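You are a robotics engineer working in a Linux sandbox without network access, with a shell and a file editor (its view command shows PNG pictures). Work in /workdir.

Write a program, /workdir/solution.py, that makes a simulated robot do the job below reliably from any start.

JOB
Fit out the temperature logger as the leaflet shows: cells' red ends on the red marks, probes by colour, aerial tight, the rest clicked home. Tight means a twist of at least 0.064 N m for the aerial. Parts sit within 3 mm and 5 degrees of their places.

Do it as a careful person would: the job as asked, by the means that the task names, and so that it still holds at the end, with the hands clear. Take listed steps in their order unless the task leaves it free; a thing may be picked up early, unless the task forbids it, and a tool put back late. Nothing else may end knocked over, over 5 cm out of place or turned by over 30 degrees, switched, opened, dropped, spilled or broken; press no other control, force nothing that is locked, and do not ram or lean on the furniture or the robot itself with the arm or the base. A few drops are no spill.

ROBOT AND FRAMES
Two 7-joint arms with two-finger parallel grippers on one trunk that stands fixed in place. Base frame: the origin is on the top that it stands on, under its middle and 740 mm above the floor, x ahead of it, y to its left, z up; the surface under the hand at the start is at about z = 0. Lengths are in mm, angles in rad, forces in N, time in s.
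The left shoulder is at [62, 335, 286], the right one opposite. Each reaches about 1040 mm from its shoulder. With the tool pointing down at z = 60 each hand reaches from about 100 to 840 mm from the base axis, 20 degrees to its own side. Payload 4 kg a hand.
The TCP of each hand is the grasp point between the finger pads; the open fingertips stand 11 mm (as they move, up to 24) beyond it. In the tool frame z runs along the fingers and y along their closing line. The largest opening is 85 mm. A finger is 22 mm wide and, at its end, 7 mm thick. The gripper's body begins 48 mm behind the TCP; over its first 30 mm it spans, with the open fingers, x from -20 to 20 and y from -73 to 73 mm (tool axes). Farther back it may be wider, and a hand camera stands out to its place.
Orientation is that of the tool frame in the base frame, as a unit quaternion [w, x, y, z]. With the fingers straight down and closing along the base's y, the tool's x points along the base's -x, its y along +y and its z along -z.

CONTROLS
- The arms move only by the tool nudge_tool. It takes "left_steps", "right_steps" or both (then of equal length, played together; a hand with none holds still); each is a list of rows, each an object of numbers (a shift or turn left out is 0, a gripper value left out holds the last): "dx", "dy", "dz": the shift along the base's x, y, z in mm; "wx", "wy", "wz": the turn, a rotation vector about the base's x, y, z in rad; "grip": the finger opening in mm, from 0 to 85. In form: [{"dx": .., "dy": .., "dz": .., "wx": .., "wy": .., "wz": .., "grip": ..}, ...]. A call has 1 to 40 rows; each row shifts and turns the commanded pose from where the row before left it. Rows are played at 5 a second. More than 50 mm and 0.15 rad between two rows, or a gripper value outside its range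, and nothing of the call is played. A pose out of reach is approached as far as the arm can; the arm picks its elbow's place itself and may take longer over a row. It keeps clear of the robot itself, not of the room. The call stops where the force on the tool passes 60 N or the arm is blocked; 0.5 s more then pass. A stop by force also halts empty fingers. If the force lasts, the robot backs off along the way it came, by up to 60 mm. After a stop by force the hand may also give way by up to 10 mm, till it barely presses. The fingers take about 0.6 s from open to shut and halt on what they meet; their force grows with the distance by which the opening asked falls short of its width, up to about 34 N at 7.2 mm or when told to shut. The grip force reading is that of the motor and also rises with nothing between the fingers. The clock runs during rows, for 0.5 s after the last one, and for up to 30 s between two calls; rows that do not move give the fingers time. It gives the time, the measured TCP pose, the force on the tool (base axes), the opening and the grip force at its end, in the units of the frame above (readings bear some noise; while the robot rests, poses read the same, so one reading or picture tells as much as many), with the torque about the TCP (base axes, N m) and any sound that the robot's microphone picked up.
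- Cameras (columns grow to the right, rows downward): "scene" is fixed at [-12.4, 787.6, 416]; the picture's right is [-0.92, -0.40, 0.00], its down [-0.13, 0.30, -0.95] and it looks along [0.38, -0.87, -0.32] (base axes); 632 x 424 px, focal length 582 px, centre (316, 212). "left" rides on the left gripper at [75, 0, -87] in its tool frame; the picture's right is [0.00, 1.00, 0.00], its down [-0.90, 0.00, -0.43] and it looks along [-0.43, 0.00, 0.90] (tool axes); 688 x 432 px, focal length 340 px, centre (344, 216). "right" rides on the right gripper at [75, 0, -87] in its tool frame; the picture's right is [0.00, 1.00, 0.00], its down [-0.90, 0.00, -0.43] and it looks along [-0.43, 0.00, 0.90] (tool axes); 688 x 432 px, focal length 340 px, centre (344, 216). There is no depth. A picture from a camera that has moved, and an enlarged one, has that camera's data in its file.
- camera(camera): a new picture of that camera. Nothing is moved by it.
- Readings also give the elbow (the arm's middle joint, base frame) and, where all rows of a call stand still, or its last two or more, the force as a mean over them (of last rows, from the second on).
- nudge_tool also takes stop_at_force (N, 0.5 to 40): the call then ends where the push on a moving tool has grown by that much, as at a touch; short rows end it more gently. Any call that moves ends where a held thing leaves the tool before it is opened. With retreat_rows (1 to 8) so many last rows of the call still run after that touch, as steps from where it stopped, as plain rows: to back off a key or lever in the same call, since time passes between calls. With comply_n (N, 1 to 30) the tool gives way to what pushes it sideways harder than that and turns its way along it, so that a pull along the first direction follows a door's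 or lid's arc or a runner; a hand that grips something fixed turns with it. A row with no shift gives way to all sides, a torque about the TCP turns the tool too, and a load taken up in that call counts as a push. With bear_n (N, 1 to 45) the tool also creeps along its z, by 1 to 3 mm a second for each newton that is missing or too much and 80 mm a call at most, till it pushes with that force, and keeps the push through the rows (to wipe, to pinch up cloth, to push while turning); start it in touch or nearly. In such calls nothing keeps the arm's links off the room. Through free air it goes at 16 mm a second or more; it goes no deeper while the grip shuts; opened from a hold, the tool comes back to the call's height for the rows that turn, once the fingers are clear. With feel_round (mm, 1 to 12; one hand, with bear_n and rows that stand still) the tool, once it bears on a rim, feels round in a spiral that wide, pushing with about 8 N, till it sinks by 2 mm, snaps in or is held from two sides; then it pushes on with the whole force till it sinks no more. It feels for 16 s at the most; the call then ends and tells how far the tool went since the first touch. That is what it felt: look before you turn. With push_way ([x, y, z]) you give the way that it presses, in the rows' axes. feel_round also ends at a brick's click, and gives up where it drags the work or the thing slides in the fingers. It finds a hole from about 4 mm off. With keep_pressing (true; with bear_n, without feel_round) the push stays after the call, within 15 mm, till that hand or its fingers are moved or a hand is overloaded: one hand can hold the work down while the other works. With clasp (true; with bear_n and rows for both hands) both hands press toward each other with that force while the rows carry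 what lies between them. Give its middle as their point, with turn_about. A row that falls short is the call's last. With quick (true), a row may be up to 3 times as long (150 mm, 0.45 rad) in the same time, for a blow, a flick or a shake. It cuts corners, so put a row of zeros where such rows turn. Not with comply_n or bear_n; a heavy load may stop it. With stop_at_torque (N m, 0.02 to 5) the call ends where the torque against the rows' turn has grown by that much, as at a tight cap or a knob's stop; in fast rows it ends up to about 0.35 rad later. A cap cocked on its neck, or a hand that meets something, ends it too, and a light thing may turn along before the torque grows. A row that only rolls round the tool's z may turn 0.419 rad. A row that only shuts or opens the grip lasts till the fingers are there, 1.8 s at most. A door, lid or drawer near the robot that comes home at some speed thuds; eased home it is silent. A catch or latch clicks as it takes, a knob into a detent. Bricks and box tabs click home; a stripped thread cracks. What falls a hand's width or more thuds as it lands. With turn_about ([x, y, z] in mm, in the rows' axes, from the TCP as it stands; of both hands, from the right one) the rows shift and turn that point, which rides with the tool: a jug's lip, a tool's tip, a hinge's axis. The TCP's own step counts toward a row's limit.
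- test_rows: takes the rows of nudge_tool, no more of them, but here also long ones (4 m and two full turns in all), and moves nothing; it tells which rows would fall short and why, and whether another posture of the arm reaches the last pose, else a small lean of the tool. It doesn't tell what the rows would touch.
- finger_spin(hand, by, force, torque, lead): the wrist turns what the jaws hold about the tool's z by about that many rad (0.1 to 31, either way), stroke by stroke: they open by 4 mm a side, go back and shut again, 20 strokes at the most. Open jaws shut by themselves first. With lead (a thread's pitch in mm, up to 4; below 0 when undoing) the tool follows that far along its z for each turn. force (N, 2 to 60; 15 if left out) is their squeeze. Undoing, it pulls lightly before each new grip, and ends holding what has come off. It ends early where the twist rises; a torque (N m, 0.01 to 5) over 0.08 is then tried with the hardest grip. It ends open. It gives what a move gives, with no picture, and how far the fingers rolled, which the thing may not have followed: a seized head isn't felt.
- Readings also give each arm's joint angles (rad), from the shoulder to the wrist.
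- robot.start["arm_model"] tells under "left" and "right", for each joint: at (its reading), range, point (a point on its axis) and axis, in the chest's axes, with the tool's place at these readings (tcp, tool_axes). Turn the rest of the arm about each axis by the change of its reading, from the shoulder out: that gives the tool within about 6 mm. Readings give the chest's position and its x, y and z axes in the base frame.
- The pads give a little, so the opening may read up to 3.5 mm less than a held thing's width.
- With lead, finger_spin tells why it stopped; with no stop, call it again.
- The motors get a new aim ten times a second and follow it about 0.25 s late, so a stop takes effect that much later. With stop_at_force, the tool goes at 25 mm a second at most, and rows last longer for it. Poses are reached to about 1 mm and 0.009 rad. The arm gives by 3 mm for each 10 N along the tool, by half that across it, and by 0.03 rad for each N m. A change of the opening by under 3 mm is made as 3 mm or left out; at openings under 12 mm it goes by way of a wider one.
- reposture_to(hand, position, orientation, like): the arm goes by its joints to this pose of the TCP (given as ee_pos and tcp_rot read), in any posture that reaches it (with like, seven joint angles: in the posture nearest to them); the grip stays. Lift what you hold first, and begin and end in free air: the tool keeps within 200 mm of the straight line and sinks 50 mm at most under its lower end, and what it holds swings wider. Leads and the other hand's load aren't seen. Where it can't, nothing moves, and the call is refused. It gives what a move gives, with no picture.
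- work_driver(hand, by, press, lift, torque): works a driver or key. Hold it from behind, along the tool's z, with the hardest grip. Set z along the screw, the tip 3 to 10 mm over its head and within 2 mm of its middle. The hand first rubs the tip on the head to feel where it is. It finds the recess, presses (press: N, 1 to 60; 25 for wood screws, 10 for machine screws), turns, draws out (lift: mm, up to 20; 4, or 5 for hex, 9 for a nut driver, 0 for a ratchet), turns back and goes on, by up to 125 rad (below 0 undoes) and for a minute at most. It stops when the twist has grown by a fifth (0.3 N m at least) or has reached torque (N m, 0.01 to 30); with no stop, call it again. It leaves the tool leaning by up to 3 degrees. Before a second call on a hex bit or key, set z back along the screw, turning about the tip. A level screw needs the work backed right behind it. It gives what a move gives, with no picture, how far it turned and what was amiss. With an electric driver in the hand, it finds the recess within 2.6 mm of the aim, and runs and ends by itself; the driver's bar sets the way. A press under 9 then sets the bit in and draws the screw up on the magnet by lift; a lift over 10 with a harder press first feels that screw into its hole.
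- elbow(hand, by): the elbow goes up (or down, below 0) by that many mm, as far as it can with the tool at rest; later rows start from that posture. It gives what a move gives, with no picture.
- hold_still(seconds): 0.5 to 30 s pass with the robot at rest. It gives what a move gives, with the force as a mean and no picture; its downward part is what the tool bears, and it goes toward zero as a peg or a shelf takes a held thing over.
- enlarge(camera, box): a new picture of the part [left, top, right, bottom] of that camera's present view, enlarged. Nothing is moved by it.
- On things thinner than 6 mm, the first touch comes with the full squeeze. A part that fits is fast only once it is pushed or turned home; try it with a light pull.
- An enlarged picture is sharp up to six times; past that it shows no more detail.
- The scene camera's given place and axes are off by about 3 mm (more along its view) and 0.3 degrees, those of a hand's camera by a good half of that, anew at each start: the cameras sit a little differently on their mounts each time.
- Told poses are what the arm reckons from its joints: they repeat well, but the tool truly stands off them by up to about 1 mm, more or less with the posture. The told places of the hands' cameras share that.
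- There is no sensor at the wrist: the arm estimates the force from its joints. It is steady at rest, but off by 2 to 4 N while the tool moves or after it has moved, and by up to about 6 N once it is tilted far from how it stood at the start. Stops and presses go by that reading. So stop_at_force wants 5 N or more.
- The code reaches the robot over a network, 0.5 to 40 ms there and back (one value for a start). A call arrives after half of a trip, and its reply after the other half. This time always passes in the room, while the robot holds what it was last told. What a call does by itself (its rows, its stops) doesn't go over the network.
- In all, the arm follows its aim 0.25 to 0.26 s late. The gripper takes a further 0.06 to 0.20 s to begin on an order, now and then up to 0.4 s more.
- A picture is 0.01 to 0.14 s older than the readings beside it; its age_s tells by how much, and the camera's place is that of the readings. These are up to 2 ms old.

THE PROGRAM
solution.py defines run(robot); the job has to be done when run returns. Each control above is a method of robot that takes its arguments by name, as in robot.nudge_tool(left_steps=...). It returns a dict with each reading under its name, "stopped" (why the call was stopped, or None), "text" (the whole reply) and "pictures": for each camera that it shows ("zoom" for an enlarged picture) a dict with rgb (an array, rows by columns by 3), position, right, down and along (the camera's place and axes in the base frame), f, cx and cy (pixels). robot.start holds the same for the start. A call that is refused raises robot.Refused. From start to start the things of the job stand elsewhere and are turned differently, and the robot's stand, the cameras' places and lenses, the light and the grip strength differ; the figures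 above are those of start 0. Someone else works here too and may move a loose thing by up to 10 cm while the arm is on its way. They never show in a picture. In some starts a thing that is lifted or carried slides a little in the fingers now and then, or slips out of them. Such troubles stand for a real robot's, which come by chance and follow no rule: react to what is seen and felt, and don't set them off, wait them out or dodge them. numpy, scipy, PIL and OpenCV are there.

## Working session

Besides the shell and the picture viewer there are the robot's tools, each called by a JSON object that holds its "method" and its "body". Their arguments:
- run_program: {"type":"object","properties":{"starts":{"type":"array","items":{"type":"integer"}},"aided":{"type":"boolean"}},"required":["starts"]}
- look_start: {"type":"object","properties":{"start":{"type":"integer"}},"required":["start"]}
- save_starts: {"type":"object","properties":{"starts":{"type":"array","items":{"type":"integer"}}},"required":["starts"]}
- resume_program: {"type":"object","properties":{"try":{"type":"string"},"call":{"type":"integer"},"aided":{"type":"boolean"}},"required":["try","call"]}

Start 0 reads:
time_s: 0.0
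left_ee_pos: [455.1, 66.5, 260.1]
left_tcp_rot: [0.001, 0.0, 1.0, 0.001]
left_contact_force: [0.0, 0.0, 0.0]
left_wrist_torque: [0.0, 0.0, 0.0]
left_finger_gap: 85.1
left_gripper_force: 0.1
left_joint angles: [0.312, 0.471, -0.429, 1.445, 0.201, 1.269, 2.381]
left_elbow: [241.0, 277.9, 662.1]
right_ee_pos: [415.4, -350.2, 271.6]
right_tcp_rot: [0.0, 0.0, 1.0, 0.0]
right_contact_force: [0.0, 0.0, 0.0]
right_wrist_torque: [0.0, 0.0, 0.0]
right_finger_gap: 85.1
right_gripper_force: 0.0
right_joint angles: [-1.026, 0.709, -1.656, 1.78, 0.709, 1.466, 2.396]
right_elbow: [188.9, -565.9, 610.0]
chest position: [-0.1, -0.0, 285.8]
chest axes: [[1.0, 0.0, 0.0], [0.0, 1.0, 0.0], [0.0, 0.0, 1.0]]
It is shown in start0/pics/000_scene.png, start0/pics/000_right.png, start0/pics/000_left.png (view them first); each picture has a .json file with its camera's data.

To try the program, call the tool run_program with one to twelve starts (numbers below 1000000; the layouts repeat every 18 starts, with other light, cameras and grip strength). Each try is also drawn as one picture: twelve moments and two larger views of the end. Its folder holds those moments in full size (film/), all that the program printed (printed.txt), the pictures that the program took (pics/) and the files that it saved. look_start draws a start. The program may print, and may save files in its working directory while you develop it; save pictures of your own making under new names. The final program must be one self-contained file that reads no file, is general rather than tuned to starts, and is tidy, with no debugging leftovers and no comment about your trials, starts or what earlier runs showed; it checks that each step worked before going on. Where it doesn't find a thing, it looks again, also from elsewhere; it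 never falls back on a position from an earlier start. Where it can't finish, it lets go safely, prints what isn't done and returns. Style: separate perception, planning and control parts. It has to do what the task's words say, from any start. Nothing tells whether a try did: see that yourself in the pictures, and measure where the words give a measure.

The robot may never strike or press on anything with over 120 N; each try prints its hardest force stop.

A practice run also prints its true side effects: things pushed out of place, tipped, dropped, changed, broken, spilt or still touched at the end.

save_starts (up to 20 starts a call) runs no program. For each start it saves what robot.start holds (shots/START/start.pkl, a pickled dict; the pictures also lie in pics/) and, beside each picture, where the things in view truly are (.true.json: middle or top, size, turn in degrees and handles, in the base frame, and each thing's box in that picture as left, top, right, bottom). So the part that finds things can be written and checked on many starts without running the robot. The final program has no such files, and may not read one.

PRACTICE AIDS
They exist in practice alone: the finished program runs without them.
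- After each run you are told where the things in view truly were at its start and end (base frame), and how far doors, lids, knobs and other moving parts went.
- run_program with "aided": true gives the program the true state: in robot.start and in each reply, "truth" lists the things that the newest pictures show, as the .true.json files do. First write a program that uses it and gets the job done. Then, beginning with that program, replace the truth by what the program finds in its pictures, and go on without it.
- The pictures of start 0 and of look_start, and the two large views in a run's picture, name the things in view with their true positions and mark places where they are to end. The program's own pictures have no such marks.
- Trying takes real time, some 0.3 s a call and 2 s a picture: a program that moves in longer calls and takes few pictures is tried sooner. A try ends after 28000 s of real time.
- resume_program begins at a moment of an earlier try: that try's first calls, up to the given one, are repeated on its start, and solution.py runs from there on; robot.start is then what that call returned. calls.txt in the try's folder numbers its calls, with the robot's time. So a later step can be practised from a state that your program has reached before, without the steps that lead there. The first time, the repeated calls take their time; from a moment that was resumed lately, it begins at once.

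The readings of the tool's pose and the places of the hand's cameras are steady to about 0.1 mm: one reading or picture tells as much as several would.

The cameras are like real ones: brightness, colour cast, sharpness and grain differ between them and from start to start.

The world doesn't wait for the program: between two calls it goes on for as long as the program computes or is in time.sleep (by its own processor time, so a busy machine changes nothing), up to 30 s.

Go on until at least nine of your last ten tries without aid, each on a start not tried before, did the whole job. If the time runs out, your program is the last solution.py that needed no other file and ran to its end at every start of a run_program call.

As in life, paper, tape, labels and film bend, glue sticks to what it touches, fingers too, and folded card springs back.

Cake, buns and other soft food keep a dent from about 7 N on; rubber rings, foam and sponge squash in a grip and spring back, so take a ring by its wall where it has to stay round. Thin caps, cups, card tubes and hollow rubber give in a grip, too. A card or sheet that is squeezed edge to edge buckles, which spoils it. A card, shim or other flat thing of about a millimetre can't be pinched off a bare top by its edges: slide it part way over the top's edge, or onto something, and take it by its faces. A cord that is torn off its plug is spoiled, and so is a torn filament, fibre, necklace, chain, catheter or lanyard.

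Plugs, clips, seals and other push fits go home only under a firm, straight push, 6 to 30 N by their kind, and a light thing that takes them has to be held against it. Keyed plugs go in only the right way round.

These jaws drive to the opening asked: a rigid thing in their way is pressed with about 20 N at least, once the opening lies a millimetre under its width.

```bash
cd /workdir; ls -laR . | head -60; cat start0/pics/*.json; nproc; free -g; python3 -c "import cv2, numpy, scipy; print(cv2.__version__, numpy.__version__, scipy.__version__)"; python3 --version
```

```text
.:
total 16
drwxr-xr-x  4 agent agent 4096 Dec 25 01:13 .
drwxr-xr-x 22 root  root  4096 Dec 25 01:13 ..
drwxr-xr-x  2 agent agent 4096 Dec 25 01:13 pics
drwxr-xr-x  3 agent agent 4096 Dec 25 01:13 start0

./pics:
total 8
drwxr-xr-x 2 agent agent 4096 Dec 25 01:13 .
drwxr-xr-x 4 agent agent 4096 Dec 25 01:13 ..

./start0:
total 12
drwxr-xr-x 3 agent agent 4096 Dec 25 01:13 .
drwxr-xr-x 4 agent agent 4096 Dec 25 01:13 ..
drwxr-xr-x 2 agent agent 4096 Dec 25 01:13 pics

./start0/pics:
total 1164
drwxr-xr-x 2 agent agent   4096 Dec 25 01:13 .
drwxr-xr-x 3 agent agent   4096 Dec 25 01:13 ..
-rw-r--r-- 1 agent agent    189 Jan  1  1970 000_left.json
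-rw-r--r-- 1 agent agent 441611 Jan  1  1970 000_left.png
-rw-r--r-- 1 agent agent    194 Jan  1  1970 000_right.json
-rw-r--r-- 1 agent agent 326845 Jan  1  1970 000_right.png
-rw-r--r-- 1 agent agent    196 Jan  1  1970 000_scene.json
-rw-r--r-- 1 agent agent 400481 Jan  1  1970 000_scene.png
{"position": [379.4, 66.0, 347.7], "right": [-0.0009, 1.0, 0.0015], "down": [0.9023, 0.0001, 0.431], "along": [0.431, 0.0018, -0.9023], "f": 340.4, "cx": 344.0, "cy": 216.0, "age_s": 0.023}{"position": [339.8, -350.3, 359.2], "right": [-0.0001, 1.0, 0.0006], "down": [0.9029, -0.0001, 0.4299], "along": [0.4299, 0.0006, -0.9029], "f": 340.4, "cx": 344.0, "cy": 216.0, "age_s": 0.017}{"position": [-12.4, 787.6, 416.0], "right": [-0.9165, -0.4001, 0.0], "down": [-0.1296, 0.2969, -0.9461], "along": [0.3785, -0.8671, -0.3239], "f": 582.5, "cx": 316.0, "cy": 212.0, "age_s": 0.045}2
               total        used        free      shared  buff/cache   available
Mem:               3           0           3           0           0           3
Swap:              0           0           0
4.12.0 2.3.5 1.16.1
Python 3.13.15
```

View /workdir/start0/pics/000_scene.png

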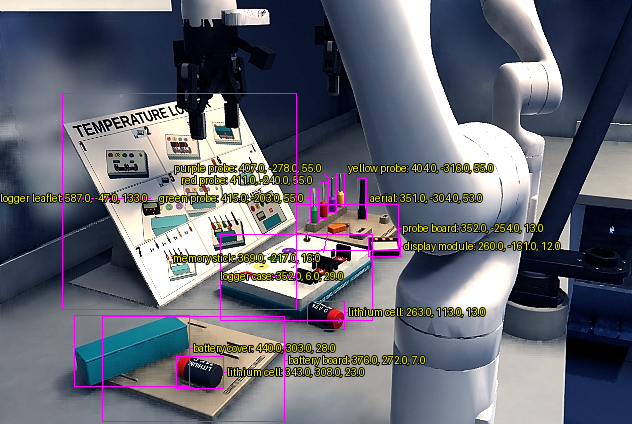

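View /workdir/start0/pics/000_right.png

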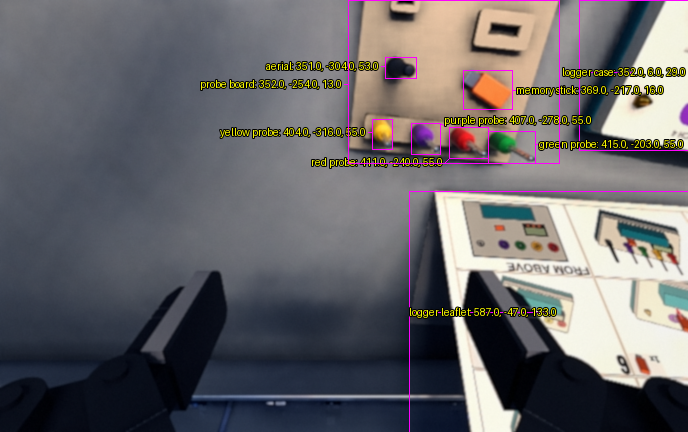

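View /workdir/start0/pics/000_left.png

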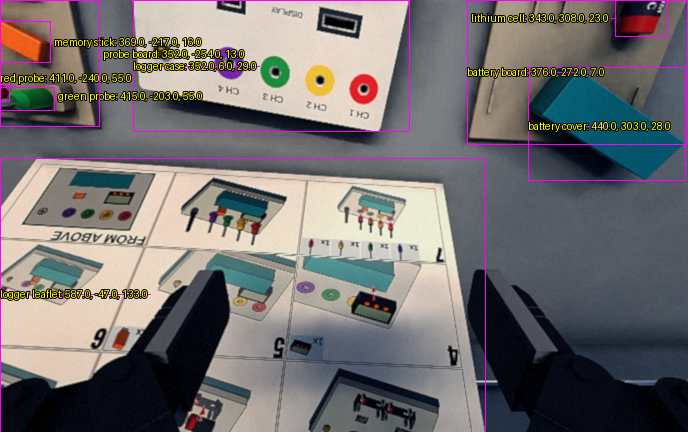

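{"method": "save_starts", "body": {"starts": [0,1,2,3,4,5,6,7,8,9,10,11,12,13,14,15,16,17]}}

```text
shots/0: start.pkl, pics/000_scene.true.json, pics/000_right.true.json, pics/000_left.true.json
shots/1: start.pkl, pics/000_scene.true.json, pics/000_right.true.json, pics/000_left.true.json
shots/2: start.pkl, pics/000_scene.true.json, pics/000_right.true.json, pics/000_left.true.json
shots/3: start.pkl, pics/000_scene.true.json, pics/000_right.true.json, pics/000_left.true.json
shots/4: start.pkl, pics/000_scene.true.json, pics/000_right.true.json, pics/000_left.true.json
shots/5: start.pkl, pics/000_scene.true.json, pics/000_right.true.json, pics/000_left.true.json
shots/6: start.pkl, pics/000_scene.true.json, pics/000_right.true.json, pics/000_left.true.json
shots/7: start.pkl, pics/000_scene.true.json, pics/000_right.true.json, pics/000_left.true.json
shots/8: start.pkl, pics/000_scene.true.json, pics/000_right.true.json, pics/000_left.true.json
shots/9: start.pkl, pics/000_scene.true.json, pics/000_right.true.json, pics/000_left.true.json
shots/10: start.pkl, pics/000_scene.true.json, pics/000_right.true.json, pics/000_left.true.json
shots/11: start.pkl, pics/000_scene.true.json, pics/000_right.true.json, pics/000_left.true.json
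shots/12: start.pkl, pics/000_scene.true.json, pics/000_right.true.json, pics/000_left.true.json
shots/13: start.pkl, pics/000_scene.true.json, pics/000_right.true.json, pics/000_left.true.json
shots/14: start.pkl, pics/000_scene.true.json, pics/000_right.true.json, pics/000_left.true.json
shots/15: start.pkl, pics/000_scene.true.json, pics/000_right.true.json, pics/000_left.true.json
shots/16: start.pkl, pics/000_scene.true.json, pics/000_right.true.json, pics/000_left.true.json
shots/17: start.pkl, pics/000_scene.true.json, pics/000_right.true.json, pics/000_left.true.json
```

```bash
cd /workdir; ls -R shots/0; for f in shots/0/pics/*.true.json; do echo $f; cat $f; echo; done; python3 -c "
import pickle
d=pickle.load(open('shots/0/start.pkl','rb'))
for k,v in d.items():
    if k=='pictures':
        for c,p in v.items():
            print(c,{a:(b.shape if a=='rgb' else b) for a,b in p.items()})
    else: print(k,v)
"
```

```text
shots/0:
pics
start.pkl

shots/0/pics:
000_left.json
000_left.png
000_left.true.json
000_right.json
000_right.png
000_right.true.json
000_scene.json
000_scene.png
000_scene.true.json
shots/0/pics/000_left.true.json
{"time_s": 0.0, "things": [{"name": "logger case", "centre": [352.0, 6.0, 29.0], "size": [214.0, 154.0, 57.0], "yaw": -100.0, "tilt": 0, "foot_top_z": [0.0, 57.0], "box": [133, 0, 409, 131]}, {"name": "lithium cell", "centre": [343.0, 308.0, 23.0], "size": [50.0, 26.0, 26.0], "yaw": -3.0, "tilt": 0, "foot_top_z": [10.0, 36.0], "box": [615, 0, 667, 36]}, {"name": "lithium cell", "centre": [263.0, 113.0, 13.0], "size": [50.0, 26.0, 26.0], "yaw": 163.0, "tilt": 12, "foot_top_z": [-2.0, 29.0]}, {"name": "battery cover", "centre": [440.0, 303.0, 28.0], "size": [128.0, 42.0, 32.0], "yaw": -118.0, "tilt": 4, "foot_top_z": [10.0, 45.0], "box":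 [528, 67, 685, 180]}, {"name": "display module", "centre": [260.0, -161.0, 12.0], "size": [54.0, 34.0, 24.0], "yaw": 24.0, "tilt": 29, "foot_top_z": [-7.0, 30.0]}, {"name": "memory stick", "centre": [369.0, -217.0, 16.0], "size": [19.0, 12.0, 45.0], "yaw": 150.0, "tilt": 90, "foot_top_z": [10.0, 22.0], "box": [0, 21, 50, 62]}, {"name": "aerial", "centre": [351.0, -304.0, 53.0], "size": [18.0, 18.0, 85.0], "yaw": -96.0, "tilt": 0, "foot_top_z": [10.0, 95.0]}, {"name": "red probe", "centre": [411.0, -240.0, 55.0], "size": [16.0, 16.0, 86.0], "yaw": -96.0, "tilt": 0, "foot_top_z": [12.0, 98.0], "box": [0, 84, 9, 100]}, {"name": "yellow probe", "centre": [404.0, -316.0, 55.0], "size": [16.0, 16.0, 86.0], "yaw": -96.0, "tilt": 0, "foot_top_z": [12.0, 98.0]}, {"name": "green probe", "centre": [415.0, -203.0, 55.0], "size": [16.0, 16.0, 86.0], "yaw": -96.0, "tilt": 0, "foot_top_z": [12.0, 98.0], "box": [0, 87, 54, 110]}, {"name": "purple probe", "centre": [407.0, -278.0, 55.0], "size": [16.0, 16.0, 86.0], "yaw": -96.0, "tilt": 0, "foot_top_z": [12.0, 98.0]}, {"name": "logger leaflet", "centre": [587.0, -47.0, 133.0], "size": [420.0, 193.0, 265.0], "yaw": -94.0, "tilt": 0, "foot_top_z": [0.0, 265.0], "box": [0, 158, 485, 432]}, {"name": "probe board", "centre": [352.0, -254.0, 13.0], "size": [170.0, 170.0, 26.0], "yaw": -96.0, "tilt": 0, "foot_top_z": [0.0, 26.0], "box": [0, 0, 99, 126]}, {"name": "battery board", "centre": [376.0, 272.0, 7.0], "size": [160.0, 170.0, 14.0], "yaw": -93.0, "tilt": 0, "foot_top_z": [0.0, 14.0], "box": [467, 0, 687, 144]}]}
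shots/0/pics/000_right.true.json
{"time_s": 0.0, "things": [{"name": "logger case", "centre": [352.0, 6.0, 29.0], "size": [214.0, 154.0, 57.0], "yaw": -100.0, "tilt": 0, "foot_top_z": [0.0, 57.0], "box": [579, 0, 688, 150]}, {"name": "lithium cell", "centre": [343.0, 308.0, 23.0], "size": [50.0, 26.0, 26.0], "yaw": -3.0, "tilt": 0, "foot_top_z": [10.0, 36.0]}, {"name": "lithium cell", "centre": [263.0, 113.0, 13.0], "size": [50.0, 26.0, 26.0], "yaw": 163.0, "tilt": 12, "foot_top_z": [-2.0, 29.0]}, {"name": "battery cover", "centre": [440.0, 303.0, 28.0], "size": [128.0, 42.0, 32.0], "yaw": -118.0, "tilt": 4, "foot_top_z": [10.0, 45.0]}, {"name": "display module", "centre": [260.0, -161.0, 12.0], "size": [54.0, 34.0, 24.0], "yaw": 24.0, "tilt": 29, "foot_top_z": [-7.0, 30.0]}, {"name": "memory stick", "centre": [369.0, -217.0, 16.0], "size": [19.0, 12.0, 45.0], "yaw": 150.0, "tilt": 90, "foot_top_z": [10.0, 22.0], "box": [463, 70, 512, 109]}, {"name": "aerial", "centre": [351.0, -304.0, 53.0], "size": [18.0, 18.0, 85.0], "yaw": -96.0, "tilt": 0, "foot_top_z": [10.0, 95.0], "box": [385, 57, 416, 78]}, {"name": "red probe", "centre": [411.0, -240.0, 55.0], "size": [16.0, 16.0, 86.0], "yaw": -96.0, "tilt": 0, "foot_top_z": [12.0, 98.0], "box": [449, 127, 488, 158]}, {"name": "yellow probe", "centre": [404.0, -316.0, 55.0], "size": [16.0, 16.0, 86.0], "yaw": -96.0, "tilt": 0, "foot_top_z": [12.0, 98.0], "box": [372, 119, 392, 149]}, {"name": "green probe", "centre": [415.0, -203.0, 55.0], "size": [16.0, 16.0, 86.0], "yaw": -96.0, "tilt": 0, "foot_top_z": [12.0, 98.0], "box": [488, 131, 535, 163]}, {"name": "purple probe", "centre": [407.0, -278.0, 55.0], "size": [16.0, 16.0, 86.0], "yaw": -96.0, "tilt": 0, "foot_top_z": [12.0, 98.0], "box": [411, 123, 440, 154]}, {"name": "logger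 leaflet", "centre": [587.0, -47.0, 133.0], "size": [420.0, 193.0, 265.0], "yaw": -94.0, "tilt": 0, "foot_top_z": [0.0, 265.0], "box": [409, 191, 688, 432]}, {"name": "probe board", "centre": [352.0, -254.0, 13.0], "size": [170.0, 170.0, 26.0], "yaw": -96.0, "tilt": 0, "foot_top_z": [0.0, 26.0], "box": [348, 0, 559, 163]}, {"name": "battery board", "centre": [376.0, 272.0, 7.0], "size": [160.0, 170.0, 14.0], "yaw": -93.0, "tilt": 0, "foot_top_z": [0.0, 14.0]}]}
shots/0/pics/000_scene.true.json
{"time_s": 0.0, "things": [{"name": "logger case", "centre": [352.0, 6.0, 29.0], "size": [214.0, 154.0, 57.0], "yaw": -100.0, "tilt": 0, "foot_top_z": [0.0, 57.0], "box": [220, 234, 372, 320]}, {"name": "lithium cell", "centre": [343.0, 308.0, 23.0], "size": [50.0, 26.0, 26.0], "yaw": -3.0, "tilt": 0, "foot_top_z": [10.0, 36.0], "box": [176, 356, 223, 388]}, {"name": "lithium cell", "centre": [263.0, 113.0, 13.0], "size": [50.0, 26.0, 26.0], "yaw": 163.0, "tilt": 12, "foot_top_z": [-2.0, 29.0], "box": [307, 301, 344, 329]}, {"name": "battery cover", "centre": [440.0, 303.0, 28.0], "size": [128.0, 42.0, 32.0], "yaw": -118.0, "tilt": 4, "foot_top_z": [10.0, 45.0], "box": [74, 315, 189, 386]}, {"name": "display module", "centre": [260.0, -161.0, 12.0], "size": [54.0, 34.0, 24.0], "yaw": 24.0, "tilt": 29, "foot_top_z": [-7.0, 30.0], "box": [368, 237, 400, 256]}, {"name": "memory stick", "centre": [369.0, -217.0, 16.0], "size": [19.0, 12.0, 45.0], "yaw": 150.0, "tilt": 90, "foot_top_z": [10.0, 22.0], "box": [327, 223, 349, 234]}, {"name": "aerial", "centre": [351.0, -304.0, 53.0], "size": [18.0, 18.0, 85.0], "yaw": -96.0, "tilt": 0, "foot_top_z": [10.0, 95.0], "box": [357, 178, 366, 219]}, {"name": "red probe", "centre": [411.0, -240.0, 55.0], "size": [16.0, 16.0, 86.0], "yaw": -96.0, "tilt":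 0, "foot_top_z": [12.0, 98.0], "box": [319, 182, 327, 218]}, {"name": "yellow probe", "centre": [404.0, -316.0, 55.0], "size": [16.0, 16.0, 86.0], "yaw": -96.0, "tilt": 0, "foot_top_z": [12.0, 98.0], "box": [336, 173, 344, 207]}, {"name": "green probe", "centre": [415.0, -203.0, 55.0], "size": [16.0, 16.0, 86.0], "yaw": -96.0, "tilt": 0, "foot_top_z": [12.0, 98.0], "box": [310, 187, 318, 223]}, {"name": "purple probe", "centre": [407.0, -278.0, 55.0], "size": [16.0, 16.0, 86.0], "yaw": -96.0, "tilt": 0, "foot_top_z": [12.0, 98.0], "box": [328, 177, 336, 212]}, {"name": "logger leaflet", "centre": [587.0, -47.0, 133.0], "size": [420.0, 193.0, 265.0], "yaw": -94.0, "tilt": 0, "foot_top_z": [0.0, 265.0], "box": [62, 93, 296, 309]}, {"name": "probe board", "centre": [352.0, -254.0, 13.0], "size": [170.0, 170.0, 26.0], "yaw": -96.0, "tilt": 0, "foot_top_z": [0.0, 26.0], "box": [296, 204, 398, 250]}, {"name": "battery board", "centre": [376.0, 272.0, 7.0], "size": [160.0, 170.0, 14.0], "yaw": -93.0, "tilt": 0, "foot_top_z": [0.0, 14.0], "box": [102, 316, 284, 421]}]}
stopped None
text time_s: 0.0
left_ee_pos: [455.1, 66.5, 260.1]
left_tcp_rot: [0.001, 0.0, 1.0, 0.001]
left_contact_force: [0.0, 0.0, 0.0]
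left_wrist_torque: [0.0, 0.0, 0.0]
left_finger_gap: 85.1
left_gripper_force: 0.1
left_joint angles: [0.312, 0.471, -0.429, 1.445, 0.201, 1.269, 2.381]
left_elbow: [241.0, 277.9, 662.1]
right_ee_pos: [415.4, -350.2, 271.6]
right_tcp_rot: [0.0, 0.0, 1.0, 0.0]
right_contact_force: [0.0, 0.0, 0.0]
right_wrist_torque: [0.0, 0.0, 0.0]
right_finger_gap: 85.1
right_gripper_force: 0.0
right_joint angles: [-1.026, 0.709, -1.656, 1.78, 0.709, 1.466, 2.396]
right_elbow: [188.9, -565.9, 610.0]
chest position: [-0.1, -0.0, 285.8]
chest axes: [[1.0, 0.0, 0.0], [0.0, 1.0, 0.0], [0.0, 0.0, 1.0]]
time_s 0.0
left_ee_pos [455.1, 66.5, 260.1]
left_tcp_rot [0.001, 0.0, 1.0, 0.001]
left_contact_force [0.0, 0.0, 0.0]
left_wrist_torque [0.0, 0.0, 0.0]
left_finger_gap 85.1
left_gripper_force 0.1
left_joint angles [0.312, 0.471, -0.429, 1.445, 0.201, 1.269, 2.381]
left_elbow [241.0, 277.9, 662.1]
right_ee_pos [415.4, -350.2, 271.6]
right_tcp_rot [0.0, 0.0, 1.0, 0.0]
right_contact_force [0.0, 0.0, 0.0]
right_wrist_torque [0.0, 0.0, 0.0]
right_finger_gap 85.1
right_gripper_force 0.0
right_joint angles [-1.026, 0.709, -1.656, 1.78, 0.709, 1.466, 2.396]
right_elbow [188.9, -565.9, 610.0]
chest position [-0.1, -0.0, 285.8]
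chest axes [[1.0, 0.0, 0.0], [0.0, 1.0, 0.0], [0.0, 0.0, 1.0]]
scene {'position': array([-12.4, 787.6, 416. ]), 'right': array([-0.9165, -0.4001,  0.    ]), 'down': array([-0.1296,  0.2969, -0.9461]), 'along': array([ 0.3785, -0.8671, -0.3239]), 'f': 582.5, 'cx': 316.0, 'cy': 212.0, 'age_s': 0.045, 'rgb': (424, 632, 3)}
right {'position': array([ 339.8, -350.3,  359.2]), 'right': array([-1.e-04,  1.e+00,  6.e-04]), 'down': array([ 9.029e-01, -1.000e-04,  4.299e-01]), 'along': array([ 4.299e-01,  6.000e-04, -9.029e-01]), 'f': 340.4, 'cx': 344.0, 'cy': 216.0, 'age_s': 0.017, 'rgb': (432, 688, 3)}
left {'position': array([379.4,  66. , 347.7]), 'right': array([-9.0e-04,  1.0e+00,  1.5e-03]), 'down': array([9.023e-01, 1.000e-04, 4.310e-01]), 'along': array([ 0.431 ,  0.0018, -0.9023]), 'f': 340.4, 'cx': 344.0, 'cy': 216.0, 'age_s': 0.023, 'rgb': (432, 688, 3)}
arm_model {'left': {'at': [0.31294, 0.47141, -0.42865, 1.44461, 0.20124, 1.2692, 2.38063], 'range': [[-3.05433, 3.05433], [-2.19911, 2.19911], [-3.05433, 3.05433], [0.03491, 2.53073], [-3.05433, 3.05433], [-2.04204, 2.04204], [-3.05433, 3.05433]], 'point': [[60.0, 330.0, -128.3], [61.7, 335.1, 0.0], [154.5, 311.8, 187.5], [241.4, 277.6, 376.1], [381.6, 135.7, 315.3], [454.9, 66.0, 283.8], [454.9, 66.2, 116.3]], 'axis': [[0.0, 0.0, -1.0], [0.3079, 0.9514, 0.0], [0.4321, -0.1398, 0.8909], [0.6324, 0.7513, -0.1888], [0.6923, -0.6574, -0.2976], [0.6891, 0.7247, 0.0021], [0.0011, 0.0018, -1.0]], 'slides': [False, False, False, False, False, False, False], 'tcp': [455.1, 66.4, -25.7], 'tool_axes': [[-1.0, -0.0007, -0.0011], [-0.0007, 1.0, 0.0018], [0.0011, 0.0018, -1.0]]}, 'right': {'at': [-1.02695, 0.70843, -1.65579, 1.78041, 0.70948, 1.46573, 2.39634], 'range': [[-3.05433, 3.05433], [-2.19911, 2.19911], [-3.05433, 3.05433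], [0.03491, 2.53073], [-3.05433, 3.05433], [-2.04204, 2.04204], [-3.05433, 3.05433]], 'point': [[60.0, -330.0, -128.3], [55.4, -332.8, 0.0], [120.8, -453.2, 159.8], [188.6, -566.5, 323.7], [338.1, -422.1, 306.1], [415.4, -350.6, 295.1], [415.4, -350.3, 127.7]], 'axis': [[0.0, 0.0, 1.0], [0.8557, 0.5174, 0.0], [-0.3366, 0.5567, -0.7594], [-0.4641, 0.6036, 0.6482], [-0.7313, -0.6741, 0.1041], [-0.6777, 0.7353, 0.0004], [-0.0003, -0.0009, 1.0]], 'slides': [False, False, False, False, False, False, False], 'tcp': [415.4, -350.2, -14.4], 'tool_axes': [[-1.0, 0.0005, -0.0003], [0.0005, 1.0, 0.0009], [0.0003, 0.0009, -1.0]]}}
```

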